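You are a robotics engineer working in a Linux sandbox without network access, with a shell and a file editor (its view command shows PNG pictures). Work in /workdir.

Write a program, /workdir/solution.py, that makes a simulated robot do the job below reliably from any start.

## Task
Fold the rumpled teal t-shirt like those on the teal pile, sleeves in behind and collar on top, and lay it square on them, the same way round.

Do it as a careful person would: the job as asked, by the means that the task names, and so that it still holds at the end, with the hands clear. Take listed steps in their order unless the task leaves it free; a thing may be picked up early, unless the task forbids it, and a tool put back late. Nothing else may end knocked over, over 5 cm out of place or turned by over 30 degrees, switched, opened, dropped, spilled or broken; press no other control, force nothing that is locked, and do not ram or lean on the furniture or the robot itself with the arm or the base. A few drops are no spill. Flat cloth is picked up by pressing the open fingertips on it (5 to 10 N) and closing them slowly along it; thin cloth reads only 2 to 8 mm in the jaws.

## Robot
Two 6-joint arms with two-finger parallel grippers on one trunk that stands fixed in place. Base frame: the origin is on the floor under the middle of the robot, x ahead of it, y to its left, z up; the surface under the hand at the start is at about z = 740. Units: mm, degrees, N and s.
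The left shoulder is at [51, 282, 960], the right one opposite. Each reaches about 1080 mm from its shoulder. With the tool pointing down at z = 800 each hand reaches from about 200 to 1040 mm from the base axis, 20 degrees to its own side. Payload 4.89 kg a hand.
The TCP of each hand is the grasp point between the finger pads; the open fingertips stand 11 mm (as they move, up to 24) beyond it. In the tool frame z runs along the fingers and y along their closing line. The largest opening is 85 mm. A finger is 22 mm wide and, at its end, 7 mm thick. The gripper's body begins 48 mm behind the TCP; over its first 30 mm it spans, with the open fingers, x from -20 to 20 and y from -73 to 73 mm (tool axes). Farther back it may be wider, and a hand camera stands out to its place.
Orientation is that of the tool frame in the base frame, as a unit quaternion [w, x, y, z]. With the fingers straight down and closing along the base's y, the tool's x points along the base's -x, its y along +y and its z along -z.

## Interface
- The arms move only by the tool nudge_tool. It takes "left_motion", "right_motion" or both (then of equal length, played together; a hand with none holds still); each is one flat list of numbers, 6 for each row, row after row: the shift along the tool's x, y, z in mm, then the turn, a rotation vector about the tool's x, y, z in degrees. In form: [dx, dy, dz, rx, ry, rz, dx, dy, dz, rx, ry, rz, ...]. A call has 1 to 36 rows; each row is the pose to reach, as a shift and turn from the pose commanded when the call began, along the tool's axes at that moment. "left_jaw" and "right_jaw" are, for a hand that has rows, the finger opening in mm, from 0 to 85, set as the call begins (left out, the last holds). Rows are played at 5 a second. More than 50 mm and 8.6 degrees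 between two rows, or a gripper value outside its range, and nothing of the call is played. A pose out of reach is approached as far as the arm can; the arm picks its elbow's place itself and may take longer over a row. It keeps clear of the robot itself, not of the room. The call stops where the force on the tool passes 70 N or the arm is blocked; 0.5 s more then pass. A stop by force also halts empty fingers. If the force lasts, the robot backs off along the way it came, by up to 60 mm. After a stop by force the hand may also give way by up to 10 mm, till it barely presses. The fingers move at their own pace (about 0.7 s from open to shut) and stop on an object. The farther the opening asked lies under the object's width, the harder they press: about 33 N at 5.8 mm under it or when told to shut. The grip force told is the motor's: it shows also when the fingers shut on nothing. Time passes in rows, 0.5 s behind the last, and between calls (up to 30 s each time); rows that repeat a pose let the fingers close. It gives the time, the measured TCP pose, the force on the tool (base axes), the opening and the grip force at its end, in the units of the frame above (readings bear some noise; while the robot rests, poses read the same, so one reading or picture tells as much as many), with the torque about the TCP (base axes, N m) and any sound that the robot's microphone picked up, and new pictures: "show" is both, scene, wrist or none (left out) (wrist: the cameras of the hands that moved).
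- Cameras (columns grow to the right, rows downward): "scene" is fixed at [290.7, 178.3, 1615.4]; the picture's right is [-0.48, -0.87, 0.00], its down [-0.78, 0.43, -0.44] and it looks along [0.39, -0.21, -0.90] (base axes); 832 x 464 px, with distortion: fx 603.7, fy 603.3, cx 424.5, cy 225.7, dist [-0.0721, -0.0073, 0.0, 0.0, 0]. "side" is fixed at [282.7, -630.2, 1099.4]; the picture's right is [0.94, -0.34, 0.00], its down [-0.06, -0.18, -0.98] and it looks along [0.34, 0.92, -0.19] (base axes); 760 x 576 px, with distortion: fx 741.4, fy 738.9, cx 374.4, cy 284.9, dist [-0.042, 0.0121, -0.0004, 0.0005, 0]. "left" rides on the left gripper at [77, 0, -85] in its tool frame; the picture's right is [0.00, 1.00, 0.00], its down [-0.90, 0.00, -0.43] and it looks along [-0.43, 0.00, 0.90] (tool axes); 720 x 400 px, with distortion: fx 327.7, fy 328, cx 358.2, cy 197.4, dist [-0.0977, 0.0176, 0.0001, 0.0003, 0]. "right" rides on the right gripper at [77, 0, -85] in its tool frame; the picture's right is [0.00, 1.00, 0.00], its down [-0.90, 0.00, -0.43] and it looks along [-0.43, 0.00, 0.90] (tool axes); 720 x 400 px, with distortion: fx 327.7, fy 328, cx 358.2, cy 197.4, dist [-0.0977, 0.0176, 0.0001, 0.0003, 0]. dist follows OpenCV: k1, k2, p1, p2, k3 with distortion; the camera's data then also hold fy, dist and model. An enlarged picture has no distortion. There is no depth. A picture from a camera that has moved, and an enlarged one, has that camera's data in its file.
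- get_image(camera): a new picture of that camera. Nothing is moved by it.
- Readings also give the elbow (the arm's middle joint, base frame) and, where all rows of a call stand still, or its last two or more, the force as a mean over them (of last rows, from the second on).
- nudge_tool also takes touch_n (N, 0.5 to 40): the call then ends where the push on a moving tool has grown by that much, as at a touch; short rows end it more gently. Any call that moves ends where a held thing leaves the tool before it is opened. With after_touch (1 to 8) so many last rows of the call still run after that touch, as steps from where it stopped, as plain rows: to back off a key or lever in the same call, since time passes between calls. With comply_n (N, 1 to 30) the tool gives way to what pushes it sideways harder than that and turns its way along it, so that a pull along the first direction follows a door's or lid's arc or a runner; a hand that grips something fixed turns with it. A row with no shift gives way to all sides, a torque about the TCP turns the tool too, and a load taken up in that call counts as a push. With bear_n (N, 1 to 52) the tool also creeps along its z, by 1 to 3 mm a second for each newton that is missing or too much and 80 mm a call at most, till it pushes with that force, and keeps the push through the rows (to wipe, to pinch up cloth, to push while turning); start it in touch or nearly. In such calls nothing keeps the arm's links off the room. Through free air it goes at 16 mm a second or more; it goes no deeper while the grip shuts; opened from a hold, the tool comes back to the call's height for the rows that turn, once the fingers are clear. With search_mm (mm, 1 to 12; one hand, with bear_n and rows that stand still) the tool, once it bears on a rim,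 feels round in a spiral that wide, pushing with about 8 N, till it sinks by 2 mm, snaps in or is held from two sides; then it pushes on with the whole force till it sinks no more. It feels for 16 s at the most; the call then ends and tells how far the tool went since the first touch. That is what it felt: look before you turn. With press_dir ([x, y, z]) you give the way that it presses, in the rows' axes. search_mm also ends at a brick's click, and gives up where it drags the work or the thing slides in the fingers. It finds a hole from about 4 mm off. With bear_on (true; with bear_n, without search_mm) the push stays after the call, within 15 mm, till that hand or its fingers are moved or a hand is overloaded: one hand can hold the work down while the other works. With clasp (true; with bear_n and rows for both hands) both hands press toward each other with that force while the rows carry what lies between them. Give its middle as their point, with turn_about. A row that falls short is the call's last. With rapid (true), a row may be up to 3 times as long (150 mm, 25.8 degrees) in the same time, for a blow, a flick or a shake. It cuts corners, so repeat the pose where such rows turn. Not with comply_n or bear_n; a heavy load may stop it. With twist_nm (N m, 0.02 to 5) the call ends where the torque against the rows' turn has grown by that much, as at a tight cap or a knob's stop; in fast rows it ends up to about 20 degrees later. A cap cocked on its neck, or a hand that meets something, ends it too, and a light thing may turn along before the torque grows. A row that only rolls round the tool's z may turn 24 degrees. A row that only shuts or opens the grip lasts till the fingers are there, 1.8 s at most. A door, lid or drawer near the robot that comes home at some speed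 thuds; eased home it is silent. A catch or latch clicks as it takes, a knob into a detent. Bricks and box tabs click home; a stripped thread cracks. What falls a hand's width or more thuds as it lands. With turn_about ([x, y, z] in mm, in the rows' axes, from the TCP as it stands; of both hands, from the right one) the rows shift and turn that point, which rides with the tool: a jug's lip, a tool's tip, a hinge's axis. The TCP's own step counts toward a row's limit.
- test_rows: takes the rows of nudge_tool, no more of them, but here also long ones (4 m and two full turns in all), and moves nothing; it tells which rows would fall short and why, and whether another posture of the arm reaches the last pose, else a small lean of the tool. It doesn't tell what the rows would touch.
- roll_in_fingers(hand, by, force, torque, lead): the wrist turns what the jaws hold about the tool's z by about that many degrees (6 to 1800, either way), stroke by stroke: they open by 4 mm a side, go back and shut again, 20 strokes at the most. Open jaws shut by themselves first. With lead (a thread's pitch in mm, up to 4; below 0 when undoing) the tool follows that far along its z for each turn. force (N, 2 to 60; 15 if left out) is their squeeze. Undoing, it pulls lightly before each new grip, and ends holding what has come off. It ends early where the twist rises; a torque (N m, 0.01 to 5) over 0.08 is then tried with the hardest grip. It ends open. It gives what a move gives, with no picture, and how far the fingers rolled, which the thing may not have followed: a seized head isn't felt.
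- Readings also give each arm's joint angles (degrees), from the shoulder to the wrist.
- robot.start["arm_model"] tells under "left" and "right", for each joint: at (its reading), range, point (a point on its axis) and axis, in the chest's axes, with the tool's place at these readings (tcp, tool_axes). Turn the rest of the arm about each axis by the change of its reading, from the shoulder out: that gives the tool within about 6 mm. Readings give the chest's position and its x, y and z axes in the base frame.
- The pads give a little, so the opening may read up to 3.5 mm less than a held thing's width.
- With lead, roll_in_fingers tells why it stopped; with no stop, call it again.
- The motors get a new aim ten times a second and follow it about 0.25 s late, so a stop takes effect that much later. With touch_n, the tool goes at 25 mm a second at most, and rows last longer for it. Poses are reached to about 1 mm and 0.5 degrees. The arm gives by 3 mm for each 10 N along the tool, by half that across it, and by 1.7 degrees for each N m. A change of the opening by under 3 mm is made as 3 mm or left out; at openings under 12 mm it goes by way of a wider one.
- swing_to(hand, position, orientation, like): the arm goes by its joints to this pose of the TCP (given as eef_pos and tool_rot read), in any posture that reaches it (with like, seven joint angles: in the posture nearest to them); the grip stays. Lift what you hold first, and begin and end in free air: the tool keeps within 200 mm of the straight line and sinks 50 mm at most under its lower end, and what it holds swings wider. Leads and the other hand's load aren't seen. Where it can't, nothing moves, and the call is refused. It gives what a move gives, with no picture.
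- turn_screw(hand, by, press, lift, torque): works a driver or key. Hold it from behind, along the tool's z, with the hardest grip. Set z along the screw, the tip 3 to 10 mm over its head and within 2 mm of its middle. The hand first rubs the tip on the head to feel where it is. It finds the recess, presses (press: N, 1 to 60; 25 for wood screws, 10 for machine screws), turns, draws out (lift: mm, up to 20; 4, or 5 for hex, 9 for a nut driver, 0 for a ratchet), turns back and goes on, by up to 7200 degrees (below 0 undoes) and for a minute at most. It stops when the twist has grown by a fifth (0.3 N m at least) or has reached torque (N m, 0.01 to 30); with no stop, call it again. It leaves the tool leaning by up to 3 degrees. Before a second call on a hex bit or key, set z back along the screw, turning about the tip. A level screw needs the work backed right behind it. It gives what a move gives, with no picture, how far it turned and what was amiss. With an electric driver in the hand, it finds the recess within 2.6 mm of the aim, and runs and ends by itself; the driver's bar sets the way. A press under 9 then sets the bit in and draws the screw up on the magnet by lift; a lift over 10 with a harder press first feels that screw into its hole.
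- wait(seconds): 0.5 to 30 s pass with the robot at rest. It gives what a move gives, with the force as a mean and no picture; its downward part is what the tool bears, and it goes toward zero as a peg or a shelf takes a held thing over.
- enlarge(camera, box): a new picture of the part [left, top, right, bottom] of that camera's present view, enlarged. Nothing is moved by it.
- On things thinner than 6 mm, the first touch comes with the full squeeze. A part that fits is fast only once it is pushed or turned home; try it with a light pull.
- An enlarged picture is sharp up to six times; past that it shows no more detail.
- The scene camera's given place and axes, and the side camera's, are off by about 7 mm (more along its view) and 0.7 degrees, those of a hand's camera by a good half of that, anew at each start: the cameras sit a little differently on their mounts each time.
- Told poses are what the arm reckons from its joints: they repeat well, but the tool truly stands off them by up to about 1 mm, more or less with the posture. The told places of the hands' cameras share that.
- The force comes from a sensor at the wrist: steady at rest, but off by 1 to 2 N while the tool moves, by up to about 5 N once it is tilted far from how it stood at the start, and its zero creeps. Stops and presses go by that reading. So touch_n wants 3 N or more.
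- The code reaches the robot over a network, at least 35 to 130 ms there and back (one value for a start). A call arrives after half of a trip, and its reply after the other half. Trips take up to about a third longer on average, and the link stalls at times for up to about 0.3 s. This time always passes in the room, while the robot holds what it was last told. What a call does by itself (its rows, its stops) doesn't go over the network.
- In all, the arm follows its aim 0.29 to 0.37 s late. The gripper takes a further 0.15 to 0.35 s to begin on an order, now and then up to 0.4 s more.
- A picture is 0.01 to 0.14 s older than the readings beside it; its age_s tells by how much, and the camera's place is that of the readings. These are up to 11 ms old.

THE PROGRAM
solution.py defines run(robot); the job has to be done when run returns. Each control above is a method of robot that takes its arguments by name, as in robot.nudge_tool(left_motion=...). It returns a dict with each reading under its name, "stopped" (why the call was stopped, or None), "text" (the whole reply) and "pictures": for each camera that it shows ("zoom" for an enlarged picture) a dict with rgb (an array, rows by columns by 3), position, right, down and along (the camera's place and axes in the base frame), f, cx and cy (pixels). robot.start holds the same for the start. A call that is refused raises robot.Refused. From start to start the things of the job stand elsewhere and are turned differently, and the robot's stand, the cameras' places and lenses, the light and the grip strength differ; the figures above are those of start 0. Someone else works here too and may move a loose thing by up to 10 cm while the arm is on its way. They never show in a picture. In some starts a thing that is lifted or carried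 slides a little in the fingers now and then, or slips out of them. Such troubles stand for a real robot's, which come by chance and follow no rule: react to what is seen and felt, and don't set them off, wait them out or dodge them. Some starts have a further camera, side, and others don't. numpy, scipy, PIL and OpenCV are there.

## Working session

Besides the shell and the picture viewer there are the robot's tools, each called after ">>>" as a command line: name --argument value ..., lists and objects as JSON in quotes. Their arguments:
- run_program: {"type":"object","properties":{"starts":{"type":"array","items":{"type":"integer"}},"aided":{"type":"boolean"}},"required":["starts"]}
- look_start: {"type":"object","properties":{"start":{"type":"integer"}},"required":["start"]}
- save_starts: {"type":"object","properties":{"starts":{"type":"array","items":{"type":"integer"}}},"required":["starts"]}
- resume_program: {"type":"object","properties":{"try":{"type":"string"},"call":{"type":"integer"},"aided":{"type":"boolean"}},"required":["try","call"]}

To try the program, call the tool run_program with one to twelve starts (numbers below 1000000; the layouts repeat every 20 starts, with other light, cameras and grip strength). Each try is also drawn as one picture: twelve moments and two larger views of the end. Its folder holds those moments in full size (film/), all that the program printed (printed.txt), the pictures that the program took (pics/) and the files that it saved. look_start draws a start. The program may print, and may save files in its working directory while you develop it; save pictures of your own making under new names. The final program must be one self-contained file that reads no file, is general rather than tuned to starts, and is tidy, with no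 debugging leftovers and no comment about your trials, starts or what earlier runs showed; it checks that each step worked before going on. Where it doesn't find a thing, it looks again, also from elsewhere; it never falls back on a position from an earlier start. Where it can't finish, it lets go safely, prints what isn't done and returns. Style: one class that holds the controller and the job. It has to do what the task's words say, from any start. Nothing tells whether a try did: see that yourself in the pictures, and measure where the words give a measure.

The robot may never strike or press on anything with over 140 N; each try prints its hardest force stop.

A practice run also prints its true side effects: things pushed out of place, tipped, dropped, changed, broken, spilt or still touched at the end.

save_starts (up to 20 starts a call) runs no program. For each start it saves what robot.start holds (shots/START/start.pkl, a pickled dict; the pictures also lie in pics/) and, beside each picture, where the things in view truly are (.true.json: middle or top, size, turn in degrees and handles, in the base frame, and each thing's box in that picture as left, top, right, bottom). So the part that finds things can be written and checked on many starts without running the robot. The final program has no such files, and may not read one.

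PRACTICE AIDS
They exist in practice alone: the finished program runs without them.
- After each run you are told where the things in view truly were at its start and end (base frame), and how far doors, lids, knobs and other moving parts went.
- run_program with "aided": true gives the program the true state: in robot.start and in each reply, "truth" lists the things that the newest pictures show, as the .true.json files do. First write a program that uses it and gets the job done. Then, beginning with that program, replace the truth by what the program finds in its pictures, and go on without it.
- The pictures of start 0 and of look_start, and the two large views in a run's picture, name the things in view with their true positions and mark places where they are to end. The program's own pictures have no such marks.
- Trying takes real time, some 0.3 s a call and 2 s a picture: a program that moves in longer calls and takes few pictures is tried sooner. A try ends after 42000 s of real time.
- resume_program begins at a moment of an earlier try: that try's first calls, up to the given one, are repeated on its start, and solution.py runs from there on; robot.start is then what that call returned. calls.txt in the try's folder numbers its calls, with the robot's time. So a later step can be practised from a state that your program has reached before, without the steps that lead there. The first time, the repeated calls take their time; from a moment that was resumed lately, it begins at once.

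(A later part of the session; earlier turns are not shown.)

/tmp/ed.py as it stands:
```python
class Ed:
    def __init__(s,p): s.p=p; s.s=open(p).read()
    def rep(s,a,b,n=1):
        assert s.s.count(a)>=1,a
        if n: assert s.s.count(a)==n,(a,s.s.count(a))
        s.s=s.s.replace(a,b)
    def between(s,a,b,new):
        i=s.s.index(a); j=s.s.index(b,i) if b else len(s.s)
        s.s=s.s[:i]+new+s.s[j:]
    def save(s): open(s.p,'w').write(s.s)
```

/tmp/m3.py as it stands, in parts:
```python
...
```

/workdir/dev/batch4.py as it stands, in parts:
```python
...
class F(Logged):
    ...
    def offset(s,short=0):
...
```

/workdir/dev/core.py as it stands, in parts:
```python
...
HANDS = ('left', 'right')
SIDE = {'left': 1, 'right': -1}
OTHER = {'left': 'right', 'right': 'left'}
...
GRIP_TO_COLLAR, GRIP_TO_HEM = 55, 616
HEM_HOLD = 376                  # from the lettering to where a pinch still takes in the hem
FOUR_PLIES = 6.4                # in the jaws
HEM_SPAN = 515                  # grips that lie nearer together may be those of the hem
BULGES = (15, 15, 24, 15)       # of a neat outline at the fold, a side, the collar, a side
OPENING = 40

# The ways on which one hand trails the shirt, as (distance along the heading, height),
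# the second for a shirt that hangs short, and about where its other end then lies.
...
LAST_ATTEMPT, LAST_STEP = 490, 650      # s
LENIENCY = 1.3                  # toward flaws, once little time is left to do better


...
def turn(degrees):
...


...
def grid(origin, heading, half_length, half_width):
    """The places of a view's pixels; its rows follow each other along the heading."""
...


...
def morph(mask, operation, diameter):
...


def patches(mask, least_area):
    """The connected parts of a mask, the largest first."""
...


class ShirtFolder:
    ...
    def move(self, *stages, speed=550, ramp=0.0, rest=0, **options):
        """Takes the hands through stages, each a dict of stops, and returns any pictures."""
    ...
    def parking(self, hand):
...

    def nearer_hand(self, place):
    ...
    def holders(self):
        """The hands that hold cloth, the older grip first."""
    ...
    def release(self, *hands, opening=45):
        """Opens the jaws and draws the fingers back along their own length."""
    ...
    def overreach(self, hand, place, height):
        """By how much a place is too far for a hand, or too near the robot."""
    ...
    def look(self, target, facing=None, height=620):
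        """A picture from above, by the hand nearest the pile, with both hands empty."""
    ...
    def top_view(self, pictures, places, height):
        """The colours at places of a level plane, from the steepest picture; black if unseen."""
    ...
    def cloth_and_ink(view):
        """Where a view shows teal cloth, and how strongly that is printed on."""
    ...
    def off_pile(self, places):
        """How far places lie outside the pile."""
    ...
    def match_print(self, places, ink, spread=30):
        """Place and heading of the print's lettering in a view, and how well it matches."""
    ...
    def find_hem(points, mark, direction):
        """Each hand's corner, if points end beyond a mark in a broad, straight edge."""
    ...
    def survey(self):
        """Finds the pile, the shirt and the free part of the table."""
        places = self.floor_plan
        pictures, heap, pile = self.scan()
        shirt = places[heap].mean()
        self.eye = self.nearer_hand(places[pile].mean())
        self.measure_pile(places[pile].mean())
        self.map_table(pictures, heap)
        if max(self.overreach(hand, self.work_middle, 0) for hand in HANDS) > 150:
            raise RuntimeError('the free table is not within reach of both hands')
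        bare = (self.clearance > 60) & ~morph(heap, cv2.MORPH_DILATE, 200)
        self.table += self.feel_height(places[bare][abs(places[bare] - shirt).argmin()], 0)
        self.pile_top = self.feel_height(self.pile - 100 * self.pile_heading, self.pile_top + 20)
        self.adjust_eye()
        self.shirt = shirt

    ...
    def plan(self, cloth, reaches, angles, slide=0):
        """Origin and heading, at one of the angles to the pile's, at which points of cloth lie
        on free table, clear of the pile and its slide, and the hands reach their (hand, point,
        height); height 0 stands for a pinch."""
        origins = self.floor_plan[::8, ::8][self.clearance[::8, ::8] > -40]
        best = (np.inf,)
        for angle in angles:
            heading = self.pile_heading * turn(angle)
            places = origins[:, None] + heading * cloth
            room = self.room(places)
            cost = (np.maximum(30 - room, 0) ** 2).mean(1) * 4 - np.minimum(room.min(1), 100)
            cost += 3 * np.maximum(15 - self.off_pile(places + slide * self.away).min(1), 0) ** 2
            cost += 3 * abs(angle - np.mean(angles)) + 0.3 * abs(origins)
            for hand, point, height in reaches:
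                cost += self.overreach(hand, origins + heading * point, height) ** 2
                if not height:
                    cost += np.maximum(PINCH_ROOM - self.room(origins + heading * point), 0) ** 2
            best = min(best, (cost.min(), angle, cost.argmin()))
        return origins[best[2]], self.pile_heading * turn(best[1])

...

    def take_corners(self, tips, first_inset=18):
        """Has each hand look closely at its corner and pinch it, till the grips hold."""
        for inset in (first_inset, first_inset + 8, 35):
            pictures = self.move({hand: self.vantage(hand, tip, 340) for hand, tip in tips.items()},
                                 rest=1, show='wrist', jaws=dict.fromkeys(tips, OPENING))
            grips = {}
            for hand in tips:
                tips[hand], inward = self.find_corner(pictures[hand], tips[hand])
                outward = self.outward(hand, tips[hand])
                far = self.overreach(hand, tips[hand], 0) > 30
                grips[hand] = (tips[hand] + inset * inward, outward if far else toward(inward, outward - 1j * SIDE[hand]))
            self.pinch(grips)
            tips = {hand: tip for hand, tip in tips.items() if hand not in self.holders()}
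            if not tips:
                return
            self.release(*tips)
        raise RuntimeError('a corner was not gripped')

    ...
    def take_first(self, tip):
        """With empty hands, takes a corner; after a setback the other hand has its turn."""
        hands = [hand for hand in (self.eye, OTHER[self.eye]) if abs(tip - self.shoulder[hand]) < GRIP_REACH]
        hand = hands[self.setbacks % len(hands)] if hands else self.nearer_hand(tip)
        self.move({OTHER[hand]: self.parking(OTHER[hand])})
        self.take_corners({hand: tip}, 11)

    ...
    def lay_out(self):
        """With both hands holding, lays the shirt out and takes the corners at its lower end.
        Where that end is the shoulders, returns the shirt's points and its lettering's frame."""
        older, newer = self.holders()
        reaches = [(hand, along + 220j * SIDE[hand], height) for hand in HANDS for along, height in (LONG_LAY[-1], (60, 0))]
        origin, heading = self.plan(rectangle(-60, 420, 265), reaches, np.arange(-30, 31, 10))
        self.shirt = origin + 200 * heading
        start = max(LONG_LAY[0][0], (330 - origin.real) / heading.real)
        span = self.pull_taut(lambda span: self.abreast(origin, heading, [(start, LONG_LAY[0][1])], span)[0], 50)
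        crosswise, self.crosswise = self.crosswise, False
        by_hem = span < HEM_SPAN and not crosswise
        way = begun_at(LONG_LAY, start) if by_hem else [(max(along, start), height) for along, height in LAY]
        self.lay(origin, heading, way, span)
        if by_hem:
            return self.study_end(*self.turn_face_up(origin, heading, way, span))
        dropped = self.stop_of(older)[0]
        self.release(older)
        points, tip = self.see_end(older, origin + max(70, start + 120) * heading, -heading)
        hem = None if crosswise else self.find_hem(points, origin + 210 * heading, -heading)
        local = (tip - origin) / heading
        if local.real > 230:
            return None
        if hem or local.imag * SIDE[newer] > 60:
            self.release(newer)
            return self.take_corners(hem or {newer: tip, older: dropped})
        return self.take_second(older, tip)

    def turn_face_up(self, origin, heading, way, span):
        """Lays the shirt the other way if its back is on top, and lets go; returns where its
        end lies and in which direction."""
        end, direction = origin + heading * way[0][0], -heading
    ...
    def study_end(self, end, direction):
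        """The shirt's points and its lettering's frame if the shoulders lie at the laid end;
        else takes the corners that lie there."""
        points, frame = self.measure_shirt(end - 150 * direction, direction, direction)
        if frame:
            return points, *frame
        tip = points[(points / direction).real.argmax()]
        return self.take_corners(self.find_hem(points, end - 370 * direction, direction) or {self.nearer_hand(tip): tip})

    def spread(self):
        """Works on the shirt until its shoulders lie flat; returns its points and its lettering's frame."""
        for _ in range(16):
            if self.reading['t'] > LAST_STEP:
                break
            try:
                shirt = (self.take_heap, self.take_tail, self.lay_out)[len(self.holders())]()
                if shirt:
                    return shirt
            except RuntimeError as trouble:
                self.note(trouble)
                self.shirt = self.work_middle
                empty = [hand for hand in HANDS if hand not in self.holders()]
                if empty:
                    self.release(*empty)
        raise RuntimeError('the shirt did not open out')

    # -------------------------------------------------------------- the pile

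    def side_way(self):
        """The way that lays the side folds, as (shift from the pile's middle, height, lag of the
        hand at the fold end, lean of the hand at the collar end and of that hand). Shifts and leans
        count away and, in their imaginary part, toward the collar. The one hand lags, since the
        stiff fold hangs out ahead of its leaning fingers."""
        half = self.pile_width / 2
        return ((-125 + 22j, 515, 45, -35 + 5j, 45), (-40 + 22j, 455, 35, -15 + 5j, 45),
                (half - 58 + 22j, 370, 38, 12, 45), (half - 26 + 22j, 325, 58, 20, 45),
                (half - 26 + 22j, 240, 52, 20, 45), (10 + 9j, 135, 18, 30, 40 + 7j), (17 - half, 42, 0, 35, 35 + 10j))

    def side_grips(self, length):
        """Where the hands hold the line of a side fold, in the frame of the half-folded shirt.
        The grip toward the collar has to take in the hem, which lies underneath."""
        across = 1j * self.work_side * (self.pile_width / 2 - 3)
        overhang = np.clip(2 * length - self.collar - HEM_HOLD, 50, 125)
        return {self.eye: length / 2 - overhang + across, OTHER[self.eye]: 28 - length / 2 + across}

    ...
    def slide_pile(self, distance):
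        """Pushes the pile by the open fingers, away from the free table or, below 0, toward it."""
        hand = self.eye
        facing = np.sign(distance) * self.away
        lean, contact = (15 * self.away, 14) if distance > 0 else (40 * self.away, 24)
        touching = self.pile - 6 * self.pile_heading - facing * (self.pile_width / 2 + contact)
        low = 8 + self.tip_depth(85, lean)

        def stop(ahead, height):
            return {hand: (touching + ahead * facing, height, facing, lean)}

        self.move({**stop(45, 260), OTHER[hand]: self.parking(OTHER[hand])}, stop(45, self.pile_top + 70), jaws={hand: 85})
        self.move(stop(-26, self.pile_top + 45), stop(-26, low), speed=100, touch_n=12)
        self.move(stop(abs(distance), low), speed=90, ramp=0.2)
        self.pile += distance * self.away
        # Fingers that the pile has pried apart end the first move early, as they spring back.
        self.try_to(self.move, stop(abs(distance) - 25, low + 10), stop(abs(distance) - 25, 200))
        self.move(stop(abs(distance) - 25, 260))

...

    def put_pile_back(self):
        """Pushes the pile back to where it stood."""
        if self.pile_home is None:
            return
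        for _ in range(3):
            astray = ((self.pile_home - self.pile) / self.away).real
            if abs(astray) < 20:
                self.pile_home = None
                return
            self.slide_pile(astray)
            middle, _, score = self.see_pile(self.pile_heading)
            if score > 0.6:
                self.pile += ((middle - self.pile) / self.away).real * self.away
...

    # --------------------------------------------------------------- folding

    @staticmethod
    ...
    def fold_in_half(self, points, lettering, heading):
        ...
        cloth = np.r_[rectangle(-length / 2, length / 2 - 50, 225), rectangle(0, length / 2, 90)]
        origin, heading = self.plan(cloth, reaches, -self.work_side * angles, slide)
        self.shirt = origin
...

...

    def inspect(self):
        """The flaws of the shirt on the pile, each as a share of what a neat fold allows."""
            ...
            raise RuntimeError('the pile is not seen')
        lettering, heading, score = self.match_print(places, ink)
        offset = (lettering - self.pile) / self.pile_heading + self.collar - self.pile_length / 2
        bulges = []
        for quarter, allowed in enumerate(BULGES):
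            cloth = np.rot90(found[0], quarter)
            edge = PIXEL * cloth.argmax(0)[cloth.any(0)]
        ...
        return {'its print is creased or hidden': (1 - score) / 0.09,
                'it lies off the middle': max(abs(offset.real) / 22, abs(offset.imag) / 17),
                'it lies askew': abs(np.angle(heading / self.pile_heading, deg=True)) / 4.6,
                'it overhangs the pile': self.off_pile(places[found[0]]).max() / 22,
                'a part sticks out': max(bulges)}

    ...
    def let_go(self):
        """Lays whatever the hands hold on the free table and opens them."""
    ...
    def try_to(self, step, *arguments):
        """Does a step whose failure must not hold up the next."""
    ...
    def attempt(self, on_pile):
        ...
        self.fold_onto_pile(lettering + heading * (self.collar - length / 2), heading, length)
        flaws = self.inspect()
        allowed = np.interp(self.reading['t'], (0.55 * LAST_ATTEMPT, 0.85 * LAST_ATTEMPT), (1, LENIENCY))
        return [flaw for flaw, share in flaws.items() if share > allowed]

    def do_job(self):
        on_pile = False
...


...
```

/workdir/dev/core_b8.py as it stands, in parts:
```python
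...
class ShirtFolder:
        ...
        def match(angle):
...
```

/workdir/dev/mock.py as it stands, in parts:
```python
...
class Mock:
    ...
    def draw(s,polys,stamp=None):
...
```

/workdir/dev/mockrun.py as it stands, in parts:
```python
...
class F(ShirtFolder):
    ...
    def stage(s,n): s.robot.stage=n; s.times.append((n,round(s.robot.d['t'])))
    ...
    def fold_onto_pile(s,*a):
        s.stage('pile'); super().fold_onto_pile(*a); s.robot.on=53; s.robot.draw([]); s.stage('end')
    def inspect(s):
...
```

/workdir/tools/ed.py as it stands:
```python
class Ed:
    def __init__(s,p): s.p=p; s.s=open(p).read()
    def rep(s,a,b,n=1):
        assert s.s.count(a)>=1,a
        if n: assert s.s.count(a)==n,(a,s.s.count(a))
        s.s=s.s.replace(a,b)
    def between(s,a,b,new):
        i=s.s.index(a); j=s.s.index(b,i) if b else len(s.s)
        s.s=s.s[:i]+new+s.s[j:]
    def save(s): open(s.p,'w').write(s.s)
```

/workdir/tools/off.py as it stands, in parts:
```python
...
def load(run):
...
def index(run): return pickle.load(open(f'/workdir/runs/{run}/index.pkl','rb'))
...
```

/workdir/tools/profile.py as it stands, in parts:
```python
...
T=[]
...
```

```bash
cd /workdir; cat > tools/story.py <<'EOF'
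import sys,re,numpy as np
run=sys.argv[1]; a,b=map(int,sys.argv[2:4]); T=None; H=None
for l in open(f'/workdir/runs/{run}/log.txt'):
    m=re.match(r'\[(\d+)\|(\d+)\|([\d.]+)\]\s*(.*)',l)
    if not m: continue
    t=m[4]; w=t.split()
    if w[0]=='TRUTH': T=eval(t[t.index('{'):]); continue
    if ' L[' in t: H=[eval(x) for x in re.findall(r'[LR](\[[^]]*\])',t)]; last=t; continue
    if not a<=int(m[1])<=b: continue
    C=np.array(T['own_corners']+[T['neck']]); nm=['h0','h1','s2','s3','nk']
    if w[0]=='TAUT': print(m[1],t,*['%s:%s %d'%('LR'[k],nm[d.argmin()],d.min()) for k in (0,1) for d in [np.linalg.norm(C-H[k],axis=1)]])
    elif w[0] in('end','corner'): d=abs(C[:,0]+1j*C[:,1]-complex(w[1].strip('()')))+(C[:,2]>800)*500; print(m[1],t,nm[d.argmin()],round(d.min()),*([' '.join('%s(%d,%d,%d)'%(n,*c) for n,c in zip(nm,C))] if w[0]=='end' else []))
    elif w[0] in('hem','STORY','plan'): print(m[1],t)
    elif w[0]=='TROUBLE': print(m[1],t,'|',last[:150])
EOF
python3 tools/story.py 014_start165 15 185; echo; python3 tools/story.py 014_start161 150 215; echo;  python3 tools/story.py 014_start170 115 185
```

```text
15 STORY heap
19 corner (459-8j) 34 h0 8
22 STORY tail
22 plan (948+116j) 36
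27 end (500-89j) expected (570-164j) s2 93 h0(973,110,1204) h1(974,151,749) s2(541,-172,745) s3(857,-18,741) nk(653,-135,742)
28 corner (498-99j) -9 s2 85
31 plan (532-76j) 1
35 TAUT 786 ['left', 'right'] L:h0 32 R:s2 91
42 end (662+5j) expected (602-74j) h1 7 h0(915,178,742) h1(669,7,752) s2(905,-349,842) s3(661,-14,741) nk(831,-342,742)
43 corner (662+5j) -24 h1 7
46 plan (532-76j) 1
52 TAUT 586 ['right', 'left'] L:h1 15 R:s2 81
59 end (547+174j) expected (602-74j) h0 16 h0(551,189,756) h1(879,160,875) s2(872,-315,741) s3(873,157,854) nk(859,-147,753)
59 hem None
61 corner (555+194j) -28 h0 6
61 corner (871-322j) 40 s2 7
64 plan (532-76j) 1
70 TAUT 791 ['left', 'right'] L:h0 17 R:s2 36
77 end (738-15j) expected (602-74j) s3 19 h0(880,143,799) h1(757,-11,747) s2(878,-288,861) s3(754,-25,741) nk(906,-325,742)
77 hem None
78 corner (736-19j) 0 s3 19
81 plan (532-76j) 1
87 TAUT 549 ['right', 'left'] L:h1 22 R:s2 36
94 end (579+187j) expected (602-74j) h0 24 h0(596,204,747) h1(885,159,868) s2(888,-343,764) s3(888,159,854) nk(892,-163,742)
94 hem None
96 corner (589+185j) -12 h0 21
96 corner (907-328j) 139 s2 24
99 plan (532-76j) 1
105 TAUT 780 ['left', 'right'] L:h0 29 R:s2 30
112 end (758-146j) expected (602-74j) nk 84 h0(867,181,778) h1(787,-1,745) s2(911,-295,865) s3(878,-70,750) nk(782,-226,742)
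113 end (760-146j) expected (756-70j) nk 83 h0(867,181,778) h1(787,-1,745) s2(911,-294,865) s3(878,-70,750) nk(782,-226,742)
113 hem None
115 corner (748-148j) -6 nk 84
115 corner (935+142j) 147 h0 78
118 plan (532-76j) 1
127 TAUT 682 ['right', 'left'] L:h0 176 R:nk 81
134 end (514+96j) expected (602-74j) h1 168 h0(798,232,764) h1(657,185,742) s2(633,-252,741) s3(879,-193,741) nk(892,-329,744)
134 hem {'left': (521+106j), 'right': (625-250j)}
136 corner (525+94j) -10 h1 160
136 corner (613-236j) 3 s2 26
139 plan (532-76j) 1
147 TAUT 636 ['left', 'right'] L:h1 186 R:s2 25
154 end (494+15j) expected (602-74j) s3 45 h0(705,197,742) h1(809,166,745) s2(902,-290,864) s3(524,-18,741) nk(649,-310,743)
154 hem None
155 corner (492+15j) -33 s3 46
158 plan (532-76j) 1
164 TAUT 715 ['right', 'left'] L:s3 30 R:s2 27
171 end (541-264j) expected (602-74j) h1 1 h0(550,200,756) h1(542,-265,755) s2(918,-383,760) s3(902,151,864) nk(821,-75,746)
171 hem {'left': (539+198j), 'right': (541-264j)}
173 corner (543+186j) -47 h0 16
173 corner (541-264j) 52 h1 1
177 plan (532-76j) 1
180 TAUT 470 ['left', 'right'] L:h0 36 R:h1 20

151 STORY slide27
160 TROUBLE the pile is not back in its place | try_to/put_pile_back/see_pile/look L[534, 735, 1276] F[0, 0, 0] w85.1 R[389, -360, 1160] F[0, 0, 0] w34.7 
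162 STORY frompile
169 plan (852+484j) 44
174 end (558+280j) expected (512+159j) h0 5 h0(553,278,755) h1(579,314,762) s2(831,477,917) s3(846,484,771) nk(892,504,1133)
178 corner (552+280j) 54 h0 2
182 STORY tail
182 plan (852+484j) 44
187 end (405+242j) expected (512+159j) s2 64 h0(867,483,1215) h1(873,519,747) s2(437,187,745) s3(753,321,748) nk(587,167,742)
188 corner (405+242j) -13 s2 64
190 TROUBLE the right hand fell short | attempt/take_tail/take_second/take_corners/pinch L[855, 483, 1221] F[0, 0, -1] w4.0 R[418, 228, 1001] F[0, 0, 0] w40.0  | right hand out of reach, app
193 STORY tail
193 plan (852+484j) 44
198 end (398+232j) expected (512+159j) s2 61 h0(863,484,1212) h1(874,509,743) s2(453,206,741) s3(746,339,741) nk(582,158,742)
199 corner (398+232j) -2 s2 61
202 plan (500+276j) -1
206 TAUT 792 ['left', 'right'] L:h0 13 R:s2 70
213 end (595+342j) expected (570+274j) s3 19 h0(899,510,742) h1(688,334,747) s2(851,22,830) s3(599,323,743) nk(779,1,742)
214 corner (599+348j) -33 s3 25

119 STORY flaws0.5/0.4/0.4/0.3/1.3
119 STORY t193
119 STORY frompile
125 plan (1028+164j) 37
130 end (726+48j) expected (650-116j) h0 52 h0(775,30,742) h1(819,-29,742) s2(1133,136,955) s3(1040,180,777) nk(1060,200,1151)
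134 corner (730+48j) 6 h0 48
137 STORY tail
137 plan (1028+164j) 37
142 end (801-24j) expected (650-116j) nk 47 h0(1046,74,1119) h1(1118,124,932) s2(869,-76,748) s3(953,-22,752) nk(796,23,753)
143 corner (803-32j) 61 nk 55
148 plan (644-76j) 2
153 TAUT 680 ['left', 'right'] L:h0 122 R:nk 60
160 end (753-267j) expected (714-74j) s2 17 h0(951,181,759) h1(864,220,742) s2(764,-280,742) s3(934,-240,741) nk(1028,-298,837)
162 corner (743-269j) 10 s2 24
162 corner (1067+185j) 170 h0 116
162 TROUBLE the shirt lies out of reach | attempt/lay_out/take_corners L[918, 191, 1017] F[-1, 0, 0] w40.3 R[752, -268, 993] F[0, 0, 0] w40.3 
165 STORY heap
169 corner (743-268j) 8 s2 24
172 STORY tail
172 plan (1012-364j) -53
177 end (771+25j) expected (732+14j) h0 6 h0(766,29,742) h1(943,-102,778) s2(1039,-363,1211) s3(831,-132,741) nk(966,-248,870)
178 corner (767+23j) -54 h0 6
181 plan (644-76j) 2
```

```bash
cd /workdir; for r in 160 167; do python3 - $r <<'EOF'
import sys,re
on=0
for l in open(f'/workdir/runs/014_start{sys.argv[1]}/log.txt'):
    if 'OFFSET' in l: on+=1
    if on==1:
        if 'TRUTH' in l: T=eval(l[l.index('{'):]); print('   top',T['top_z'],end='')
        elif ' L[' in l or 'PRESS' in l: print('\n',l.strip()[:75],end='')
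EOF
done; echo; grep -m1 -A0 "right hand out of reach" runs/014_start161/log.txt | cut -c130-400; python3 - <<'EOF'
import pickle
st,calls=pickle.load(open('/workdir/runs/014_start161/calls.pkl','rb'))
for n,k,o in calls:
    if 'out of reach' in o.get('text',''): print([l for l in o['text'].split('\n') if 'reach' in l],o['right_joint angles'],o['right_tool_rot'],o['left_eef_pos'])
EOF
cat tools/profile.py; ls runs/014_start160/*side* | tail -30 | tr '\n' ' ' | sed 's/runs.014_start160.//g'
```

```text
 [122|7868|179.9] attempt L[495, 485, 874] F[0, 0, 0] w85.3 R[394, -491, 116
 [123|8112|184.1] attempt L[498, 486, 803] F[0, 0, 4] w86.0 R[394, -491, 116
 [123|8112|184.1]    PRESSED at 25
 [124|8207|185.3] attempt L[496, 485, 939] F[0, 0, -1] w85.3 R[394, -491, 11
 [125|8228|186.6] attempt L[499, 276, 872] F[0, 0, 0] w85.3 R[393, -492, 116
 [126|8401|190.4] attempt L[501, 276, 797] F[2, 2, 9] w86.4 R[394, -491, 116   top 822.0
 [126|8401|190.4]    PRESSED at 19
 [127|8485|191.7] attempt L[499, 275, 935] F[0, 0, 0] w85.3 R[394, -491, 116   top 822.0
 [128|8491|193.1] attempt L[645, 493, 874] F[-1, 1, 0] w85.3 R[394, -491, 11
 [129|8671|197.4] attempt L[646, 493, 801] F[-1, 2, 4] w85.3 R[394, -491, 11   top 825.0
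 [129|8671|197.4]    PRESSED at 23
 [130|8744|198.5] attempt L[646, 493, 938] F[0, 1, -1] w85.3 R[394, -491, 11
 [131|8760|200.3] attempt/inspect/look L[647, 316, 1275] F[0, 0, 0] w85.3 R[
 [119|7869|179.8] attempt L[495, 484, 872] F[0, -1, -1] w84.8 R[388, -493, 1
 [120|8098|183.9] attempt L[497, 485, 801] F[0, 0, 4] w86.0 R[388, -493, 115   top 819.0
 [120|8098|183.9]    PRESSED at 22
 [121|8180|185.1] attempt L[496, 486, 938] F[0, 0, -1] w84.8 R[388, -493, 11
 [122|8208|186.3] attempt L[501, 275, 875] F[-1, 0, 0] w84.8 R[387, -493, 11
 [123|8328|190.5] attempt L[502, 275, 796] F[2, -1, 9] w86.0 R[387, -493, 11
 [123|8328|190.5]    PRESSED at 18
 [124|8407|191.7] attempt L[501, 275, 936] F[0, 0, -1] w84.8 R[388, -493, 11
 [125|8412|193.0] attempt L[645, 495, 875] F[0, -1, 0] w84.8 R[388, -493, 11
 [126|8552|197.2] attempt L[646, 495, 802] F[0, 0, 4] w85.1 R[387, -493, 115   top 820.0
 [126|8552|197.2]    PRESSED at 24
 [127|8631|198.3] attempt L[644, 493, 938] F[-1, 0, -1] w84.8 R[388, -493, 1   top 820.0
 [128|8655|200.2] attempt/inspect/look L[650, 317, 1275] F[-1, 0, 0] w84.8 R
  | right hand out of reach, approached as far as the arm can: row 4 (row 4: the arm would meet the other arm; short by 29.0 mm and 7.0 degrees)
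['right hand out of reach, approached as far as the arm can: row 4 (row 4: the arm would meet the other arm; short by 29.0 mm and 7.0 degrees)'] [50.7, 33.9, 0.0, 64.0, 98.2, 90.1, -18.5] [0.003, -0.569, 0.823, 0.0] [854.6, 483.2, 1221.5]
['right hand out of reach, approached as far as the arm can: row 1 (row 1: the arm would meet the other arm; short by 20.0 mm and 9.0 degrees)'] [50.7, 34.5, 0.0, 65.5, 100.2, 90.0, -11.1] [0.001, -0.513, 0.859, 0.001] [854.7, 483.2, 1221.2]
['right hand out of reach, approached as far as the arm can: row 1 (row 1: the arm would meet the other arm; short by 57.0 mm and 25.0 degrees)'] [50.7, 34.5, 0.0, 65.5, 100.2, 90.0, -11.1] [0.001, -0.514, 0.858, 0.001] [854.7, 483.2, 1221.2]
['right hand out of reach, approached as far as the arm can: row 4 (row 4: the arm would meet the other arm; short by 19.0 mm and 4.0 degrees)'] [51.1, 32.9, 0.0, 66.6, 99.3, 90.1, -15.6] [-0.001, -0.55, 0.835, 0.0] [850.1, 483.8, 1217.9]
"""profile.py cam what batch ids: crops round the pile; what = end|hang"""
import sys,glob,re
sys.path.insert(0,'/workdir/tools')
from off import *
T=[]
for i in sys.argv[4:]:
    run=f'{sys.argv[3]}_start{i}'; idx=index(run); f=load(run)
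    k=[j for j,x in enumerate(idx) if 'inspect' in x[1]][0]
    c=[x for x in idx[:k] if sys.argv[1] in x[0]]
    if not c: continue
    P=[complex(l.split()[3].strip('()')) for l in open(f'/workdir/runs/{run}/log.txt') if 'pile seen' in l and int(l[1:l.index('|')])<int(idx[k][0][1:4])][-1]
    for x in (c[-1:] if sys.argv[2]=='end' else c[-3:-2]):
        im=cv2.imread(f'/workdir/runs/{run}/{x[0]}'); q=x[3]; z=800 if sys.argv[2]=='end' else 1050
        r=np.array([P.real,P.imag-(0 if z==800 else 140),z])-q['position']; dd=r@q['along']; u=q['cx']+q['f']*(r@q['right'])/dd; v=q['cy']+q['f']*(r@q['down'])/dd; s=q['f']/dd
        W,H=(260,110) if z==800 else (280,300)
        k=600/(2*W*s) if z==800 else 450/(2*W*s); M=np.array([[k,0,-(u-W*s)*k],[0,k,-(v-H*s)*k]]); o=cv2.warpAffine(im,M,(int(round(2*W*s*k)),int(round(2*H*s*k))),flags=cv2.INTER_CUBIC)
        o=np.uint8(np.clip(o*1.4,0,255)); cv2.putText(o,i,(3,14),0,.5,(0,0,255),1); T.append(o)
save(T,3 if sys.argv[2]=='end' else 4)
v059_side.jpg v062_side.jpg v074_side.jpg v077_side.jpg v081_side.jpg v084_side.jpg v096_side.jpg v099_side.jpg v102_side.jpg v112_side.jpg v115_side.jpg v118_side.jpg v133_side.jpg v142_side.jpg v156_side.jpg v169_side.jpg v172_side.jpg v186_side.jpg v189_side.jpg v200_side.jpg v203_side.jpg v207_side.jpg v210_side.jpg v224_side.jpg v227_side.jpg v230_side.jpg v240_side.jpg v243_side.jpg v246_side.jpg v252_side.jpg 
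```

```bash
cd /workdir; cat > /tmp/e11.py <<'EOF'
import sys; sys.path.insert(0,'/workdir/tools')
from ed import Ed
e=Ed('/workdir/dev/core.py')
e.rep("\nLENIENCY = 1.3                  # toward flaws, once little time is left to do better","")
e.between("        flaws = self.inspect()\n","    def do_job(",'''        self.try_to(self.pat_flat)
        return [flaw for flaw, share in self.inspect().items() if share > 1]

''')
e.rep('''HEM_HOLD = 376                  # from the lettering to where a pinch still takes in the hem
FOUR_PLIES = 6.4                # in the jaws
''','''HEM_HOLD = 376                  # from the lettering to where a pinch still takes in the hem
FOLDED_HEM_HOLD = 155           # the same at most, with the hem folded up behind the chest
FOUR_PLIES = 5.5                # in the jaws, at least
''')
e.rep("overhang = np.clip(2 * length - self.collar - HEM_HOLD, 50, 125)","overhang = np.clip(2 * length - self.collar - HEM_HOLD, self.collar - FOLDED_HEM_HOLD, 125)")
e.between("        return ((-125 + 22j, 515","    def side_grips(",'''        return ((-125 + 22j, 515, 45, -35 + 5j, 45), (-40 + 22j, 455, 45, -15 + 5j, 45),
                (half - 58 + 22j, 370, 68, 12, 45), (half - 26 + 22j, 325, 50, 20, 45),
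                (half - 26 + 22j, 240, 35, 20, 45), (10 + 9j, 135, 15, 30, 40 + 7j), (17 - half, 42, 0, 35, 35 + 10j))

''')
# deeper at the hem
e.rep("    def take_corners(self, tips, first_inset=18):","    def take_corners(self, tips, first_inset=INSET):")
e.rep("OPENING = 40\n","OPENING = 40\nHEAP_INSET, INSET, HEM_INSET = 11, 18, 24       # from a corner's tip to its grip\n")
e.rep("self.take_corners({hand: tip}, 11)","self.take_corners({hand: tip}, HEAP_INSET)")
e.rep('''        if hem or local.imag * SIDE[newer] > 60:
            self.release(newer)
            return self.take_corners(hem or {newer: tip, older: dropped})
''','''        if hem:
            self.release(newer)
            return self.take_corners(hem, HEM_INSET)
        if local.imag * SIDE[newer] > 60:
            self.release(newer)
            return self.take_corners({newer: tip, older: dropped})
''')
e.rep("        return self.take_corners(self.find_hem(points, end - 370 * direction, direction) or {self.nearer_hand(tip): tip})",
"""        hem = self.find_hem(points, end - 370 * direction, direction)
        return self.take_corners(hem, HEM_INSET) if hem else self.take_first(tip)""")
e.rep('''                empty = [hand for hand in HANDS if hand not in self.holders()]
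                if empty:
                    self.release(*empty)
''','''                empty = [hand for hand in HANDS if hand not in self.holders()]
                if self.setbacks % 3 == 0:
                    self.let_go()
                elif empty:
                    self.release(*empty)
''')
# the pile
e.rep('''        self.move({**stop(45, 260), OTHER[hand]: self.parking(OTHER[hand])}, stop(45, self.pile_top + 70), jaws={hand: 85})
''','''        # Behind the pile there may be a wall; before it, the hand keeps off the shirt on top.
        start = 45 if distance < 0 else -26
        self.move({**stop(start, 260), OTHER[hand]: self.parking(OTHER[hand])}, stop(start, self.pile_top + 70), jaws={hand: 85})
''')
e.between("    def put_pile_back(self):","    # --------------------------------------------------------------- folding",'''    def see_stack(self):
        """A view of the pile with the shirt on it: its places, its mask and the print."""
        places = grid(self.pile, self.pile_heading, 260, 260)
        cloth, ink = self.cloth_and_ink(self.top_view(self.look(self.pile, self.away), places, self.pile_top + 22))
        found = patches(morph(cloth, cv2.MORPH_OPEN, 8), 40000)
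        if not found:
            raise RuntimeError('the pile is not seen')
        return places, found[0], ink

    def put_pile_back(self):
        """Pushes the pile back to where it stood."""
        for _ in range(3):
            if self.pile_home is None:
                return
            self.slide_pile(((self.pile_home - self.pile) / self.away).real)
            places, stack, _ = self.see_stack()
            astray = np.median(((places[stack] - self.pile) / self.away).real)
            if abs(astray) < 25:
                self.pile_home = None
            else:
                self.pile += astray * self.away
        if self.pile_home:
            raise RuntimeError('the pile is not back in its place')

''')
e.between("    def inspect(self):","        lettering, heading, score = self.match_print(places, ink)\n        offset",'''    def pat_flat(self):
        """Presses lightly on the laid shirt where its folds and the grips leave it puffed up."""
        hand = self.eye
        for along, across in PATS:
            place = self.pile + along * self.pile_heading + across * self.away
            lean = 25 * self.away * (across > 0)
            above, near, low = ({hand: (place, self.pile_top + height, self.away, lean)} for height in (150, 100, 22))
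            self.move({**above, OTHER[hand]: self.parking(OTHER[hand])}, near, jaws={hand: 60})
            self.move(low, speed=25, touch_n=10)
            self.move(above)

    def inspect(self):
        """The flaws of the shirt on the pile, each as a share of what a neat fold allows."""
        places, stack, ink = self.see_stack()
''')
e.rep("cloth = np.rot90(found[0], quarter)","cloth = np.rot90(stack, quarter)")
e.rep("self.off_pile(places[found[0]]).max() / 22","self.off_pile(places[stack]).max() / 22")
e.rep("max(abs(offset.real) / 22, abs(offset.imag) / 17)","max(abs(offset.real) / 27, abs(offset.imag) / 17)")
e.rep("BULGES = ","PATS = ((70, -100), (-130, -100), (-130, 100))  # along the pile and away from the free table\nBULGES = ")
e.save()
e=Ed('/workdir/dev/mockrun.py')
e.rep("s.robot.draw([]); s.stage('end')","s.robot.draw([]); s.stage('end')")
e.save()
EOF
python3 /tmp/e11.py
cat > dev/batch9.py <<'EOF'
from wrap import *
VAR={k:{} for k in range(20)}
class F(Logged):
    goes=0
    def inspect(s):
        o=super().inspect(); s.goes+=1
        return dict(o,again=9) if s.goes==1 else o
EOF
(for ks in "0 1 2 3 4 5 6" "7 8 10 13 14 16 17"; do python3 tools/m3.py batch9 $ks > "/tmp/n_${ks// /_}.txt" 2>&1 & done; wait); cat /tmp/n_*_*.txt | grep -v "^Beginning again: again\|^The shirt" | sed 's/heap tail T780 T718 hem//; s/flaws[^ ]*//g' | cut -c1-500; ls runs/014_start160/pics | head -8; ls runs/014_start160/pics | wc -l; ls runs/014_start160/film; sed -n '1,3p;100,102p' runs/014_start160/calls.txt | cut -c1-300; cat runs/014_start160/pics/$(ls runs/014_start160/pics | grep json | tail -1) | head -c 900
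```

```text
0  T499 down half T386 L360/244 pile w7.0/7.0  frompile tail T780 T718 hem T499 down half T387 L360/244 pile w7.0/7.0  338 {'half arms7-0': (10, -182, -500, 377, 177, -596, 377)}
1  T499 down half T386 L358/242 slide-255 pile w7.0/7.0  slide251 frompile tail T780 T718 hem T499 down half T386 L358/243 slide-255 pile w7.0/7.0  slide252 394 {}
2  T499 down half T386 L360/244 pile w7.0/7.0  frompile tail T780 T718 hem T499 down half T386 L360/244 pile w7.0/7.0  337 {'end left near': (63, -127, 100, 61, -60, -859, 420)}
3  T499 down half T386 L360/244 slide-185 pile w7.0/7.0  slide181 frompile tail T781 T718 hem T499 down half T386 L360/244 slide-180 pile w7.0/7.0  slide176 385 {}
4  T499 down half T387 L358/242 pile w7.0/7.0  frompile tail T780 T718 hem T499 down half T387 L358/242 pile w7.0/7.0  338 {}
5  T499 down half T386 L360/244 pile w7.0/7.0  frompile tail T780 T718 hem T499 down half T386 L360/244 pile w7.0/7.0  339 {'half arms7-0': (10, -182, -500, 377, 177, -596, 377)}
6  T502 down half T386 L359/243 slide-105 pile w7.0/7.0  slide102 frompile tail T781 T718 hem T502 down half T387 L358/242 slide-105 pile w7.0/7.0  slide102 383 {}
7 heap tail T780 T717 hem T502 down half T386 L360/244 pile w7.0/7.0  frompile tail T780 T718 hem T502 down half T387 L360/244 pile w7.0/7.0  338 {'half arms7-0': (10, -182, -500, 377, 177, -596, 377)}
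8  T502 down half T386 L360/244 pile w7.0/7.0  frompile tail T780 T718 hem T502 down half T386 L360/244 pile w7.0/7.0  338 {'half arms7-0': (10, -182, -500, 377, 177, -596, 377)}
10 heap tail T781 T718 hem T499 down half T387 L358/243 pile w7.0/7.0  frompile tail T781 T718 hem T499 down half T386 L358/243 pile w7.0/7.0  339 {}
13  T502 down half T387 L359/245 slide-85 pile w7.0/7.0  slide83 frompile tail T781 T718 hem T502 down half T387 L359/243 slide-80 pile w7.0/7.0  slide78 381 {}
14  T502 down half T387 L359/243 slide-65 pile w7.0/7.0  slide63 frompile tail T780 T718 hem T502 down half T386 L358/243 slide-65 pile w7.0/7.0  slide63 380 {}
16  T502 down half T386 L359/243 pile w7.0/7.0  frompile tail T780 T718 hem T502 down half T386 L359/243 pile w7.0/7.0  337 {}
17  T502 down half T386 L360/244 slide-35 pile w7.0/7.0  slide32 frompile tail T781 T717 hem T502 down half T387 L360/244 slide-30 pile w7.0/7.0  slide27 378 {}
000_left.json
000_left.png
000_right.json
000_right.png
000_scene.json
000_scene.png
000_side.json
000_side.png
214
00_0s.png
01_43s.png
02_80s.png
03_113s.png
04_145s.png
05_175s.png
06_262s.png
07_308s.png
08_320s.png
09_343s.png
10_372s.png
11_380s.png
1 2.1 s nudge_tool
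2 3.6 s nudge_tool
3 5.0 s nudge_tool
100 150.4 s get_image
101 152.3 s nudge_tool
102 152.3 s get_image
{"position": [68.9, -520.9, 1106.8], "right": [0.7204, -0.6935, 0.0], "down": [-0.1256, -0.1305, -0.9835], "along": [0.682, 0.7085, -0.1812], "f": 741.4, "cx": 374.4, "cy": 284.9, "fy": 738.9, "dist": [-0.042, 0.0121, -0.0004, 0.0005, 0], "model": "radial", "age_s": 0.036}
```

```bash
cd /workdir; cat > /tmp/e12.py <<'EOF'
import sys; sys.path.insert(0,'/workdir/tools')
from ed import Ed
e=Ed('/workdir/dev/core.py')
e.rep('''            lean = 25 * self.away * (across > 0)
''','''            lean = 25 * self.away * (across > 0)
            if lean and self.overreach(hand, place, 0) > 0:
                continue
''')
e.save()
EOF
python3 /tmp/e12.py; cp dev/core.py dev/core_b9a.py; cat > /tmp/e13.py <<'EOF'
import sys; sys.path.insert(0,'/workdir/tools')
from ed import Ed
e=Ed('/workdir/dev/core.py')
e.rep("heading = self.pile_heading * turn(angle)\n            places","heading = turn(angle)\n            places")
e.rep("return origins[best[2]], self.pile_heading * turn(best[1])","return origins[best[2]], turn(best[1])")
e.rep("Origin and heading, at one of the angles to the pile's, at which","Origin and heading, at one of the angles, at which")
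e.rep("-self.work_side * angles, slide)","SIDE[self.eye] * angles, slide)")
e.rep("self.work_middle, 0) for hand in HANDS) > 150","self.work_middle, 0) for hand in HANDS) > 400")
e.save()
EOF
python3 /tmp/e13.py; python3 - <<'EOF'
import cv2,numpy as np
a=[cv2.imread(f'/workdir/shots/12/pics/000_{c}.png') for c in ('scene','right')]
a[1]=cv2.resize(a[1],None,fx=464/400,fy=464/400)
cv2.imwrite('/workdir/view/a.png',np.hstack(a))
EOF
cd dev; python3 mockrun.py 12 2>&1 | cut -c1-1200; python3 -c "
import json
for t in json.load(open('/workdir/shots/12/pics/000_scene.true.json'))['things']: print(t['name'],t['centre'],t.get('own_corners'))"
```

```text
The shirt lies folded on the pile.
12 (850-250j) 177 0 tail (-31-147j) 70 lay1 (-31-645j) 65 half (3-407j) -80 room -86 44
   warn heap arms6-0 (10,-477,-139,268,-460,-784,420) heap arms7-0 (12,-458,-170,151,-460,-784,420) heap arms4-0 (27,-449,-185,41,-460,-784,420) heap arms3-0 (29,-449,-185,24,-460,-784,420) tail arms4-0 (23,-449,-185,60,-460,-784,420) tail arms7-0 (49,-512,-227,441,-460,-784,420) tail arms8-0 (93,-586,-276,605,-460,-784,420) tail left reach (104,-687,-344,830,-460,-784,420) tail arms6-0 (17,-644,-315,733,-460,-784,420) tail right near (67,-126,-81,480,-551,-278,22) lay1 right near (60,-123,-77,489,-558,-282,50) lay1 arms7-0 (58,-438,-130,390,-64,-517,150) lay1 arms8-0 (109,-544,-160,429,-64,-517,150) lay1 arms6-0 (118,-511,-160,353,-64,-517,150) lay1 arms5-0 (92,-478,-161,277,-64,-517,150) lay1 arms4-0 (85,-455,-197,186,-64,-517,150) lay1 arms3-0 (15,-431,-233,42,-64,-517,150) lay2 arms3-0 (85,-510,-203,41,-355,-630,40) lay2 arms4-0 (86,-515,-197,118,-356,-633,115) lay2 arms5-0 (98,-448,-228,372,-83,-532,435) lay2 arms6-0 (116,-465,-225,545,-115,-548,577) lay2 arms7-0 (66,-499,-222,686,-192,-579,692) lay2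 arms8-0 (31,-606,-211,719,-433,-687,720) lay3 arms3-0 (85,-506,-215,51,-355,-630,50) lay3 arms4-0 (89,-508,-215,189,-357,-630,188) lay3 arms7-0 (105,-515,-217,436,-364,-630,436) l
The shirt lies folded on the pile.
12 (850-250j) 183 0 tail (320-272j) 0 lay1 (-31-645j) 65 half (-54-351j) 10 room -137 -116
   warn lay1 arms4-0 (87,-454,-198,186,-55,-511,173) lay1 arms5-0 (88,-478,-163,277,-65,-516,255) lay2 arms4-0 (89,-435,-232,201,-53,-509,199) lay2 arms5-0 (111,-443,-231,377,-70,-518,376) lay2 arms6-0 (125,-559,-160,384,-215,-583,237) lay2 arms7-0 (73,-495,-225,685,-181,-566,685) lay2 arms8-0 (105,-571,-159,465,-114,-539,225) lay2 arms3-0 (85,-510,-203,41,-355,-630,40) lay3 arms3-0 (85,-506,-215,51,-360,-619,50) lay3 arms4-0 (88,-508,-215,188,-362,-619,188) lay3 arms7-0 (103,-515,-217,436,-369,-619,436) lay3 arms8-0 (57,-525,-219,597,-380,-619,597) lay3 arms6-0 (69,-593,-237,719,-455,-618,720) lay3r arms7-0 (106,-581,-123,243,-428,-618,259) lay3r arms5-0 (127,-598,-228,218,-444,-656,220) lay3r arms4-0 (133,-596,-237,174,-444,-656,175) pile arms4-0 (66,-420,-186,478,-231,-317,477) pile arms3-0 (71,-485,-233,125,-297,-365,122)
[('survey', 0), ('heap', 34), ('heap', 35), ('tail', 45), ('tail', 45), ('lay1', 59), ('lay2', 79), ('lay3', 103), ('half', 115), ('pile', 139), ('end', 154)]
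teal t-shirt [530.0, -482.0, 779.0] [[493.0, -354.0, 742.0], [518.0, -433.0, 742.0], [467.0, -511.0, 741.0], [582.0, -346.0, 741.0]]
```

View /workdir/view/a.png

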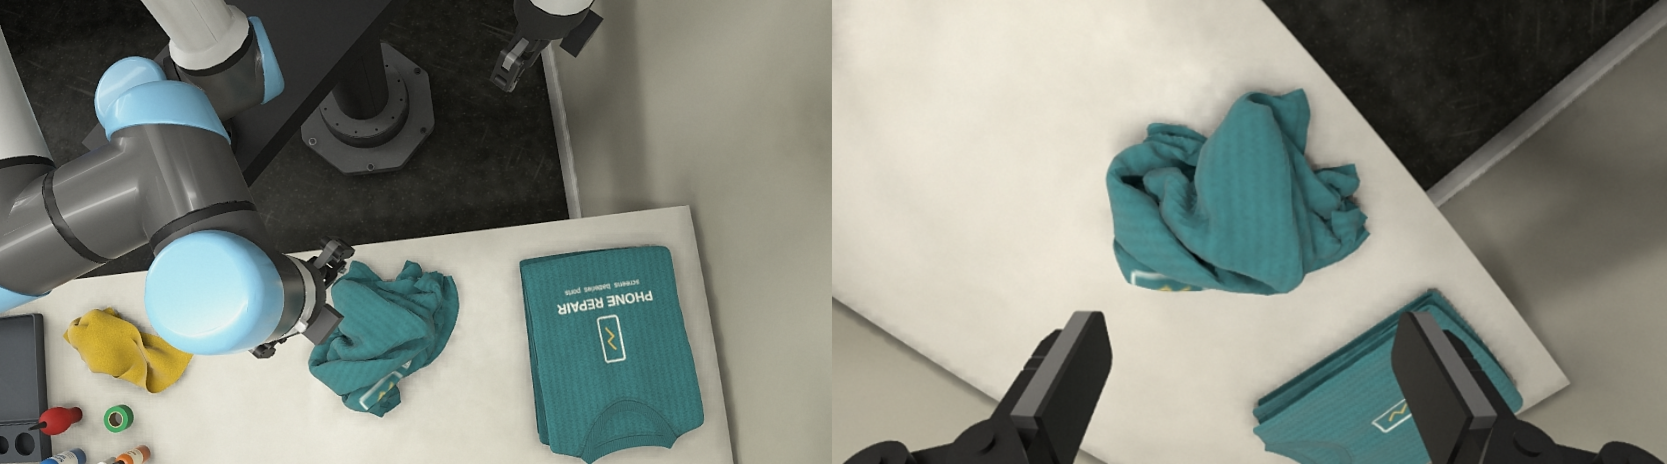

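```bash
cd /workdir; ls; ls dev; diff dev/core_b9a.py dev/core.py | head -60; wc -l dev/core_b9a.py
```

```text
dev
pics
runs
shots
solution.py
start0
tools
view
__pycache__
batch1.py
batch2.py
batch3.py
batch4.py
batch5.py
batch6.py
batch7.py
batch8.py
batch9.py
core.py
core_b2.py
core_b3.py
core_b4.py
core_b5.py
core_b6.py
core_b7.py
core_b8.py
core_b9a.py
lib0.py
mock.py
mock0.py
mockrun.py
replay.py
wrap.py
wrap_b4.py
620c620
<         if max(self.overreach(hand, self.work_middle, 0) for hand in HANDS) > 150:
---
>         if max(self.overreach(hand, self.work_middle, 0) for hand in HANDS) > 400:
662c662
<         """Origin and heading, at one of the angles to the pile's, at which points of cloth lie
---
>         """Origin and heading, at one of the angles, at which points of cloth lie
668c668
<             heading = self.pile_heading * turn(angle)
---
>             heading = turn(angle)
679c679
<         return origins[best[2]], self.pile_heading * turn(best[1])
---
>         return origins[best[2]], turn(best[1])
1023c1023
<         origin, heading = self.plan(cloth, reaches, -self.work_side * angles, slide)
---
>         origin, heading = self.plan(cloth, reaches, SIDE[self.eye] * angles, slide)
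1161 dev/core_b9a.py
```

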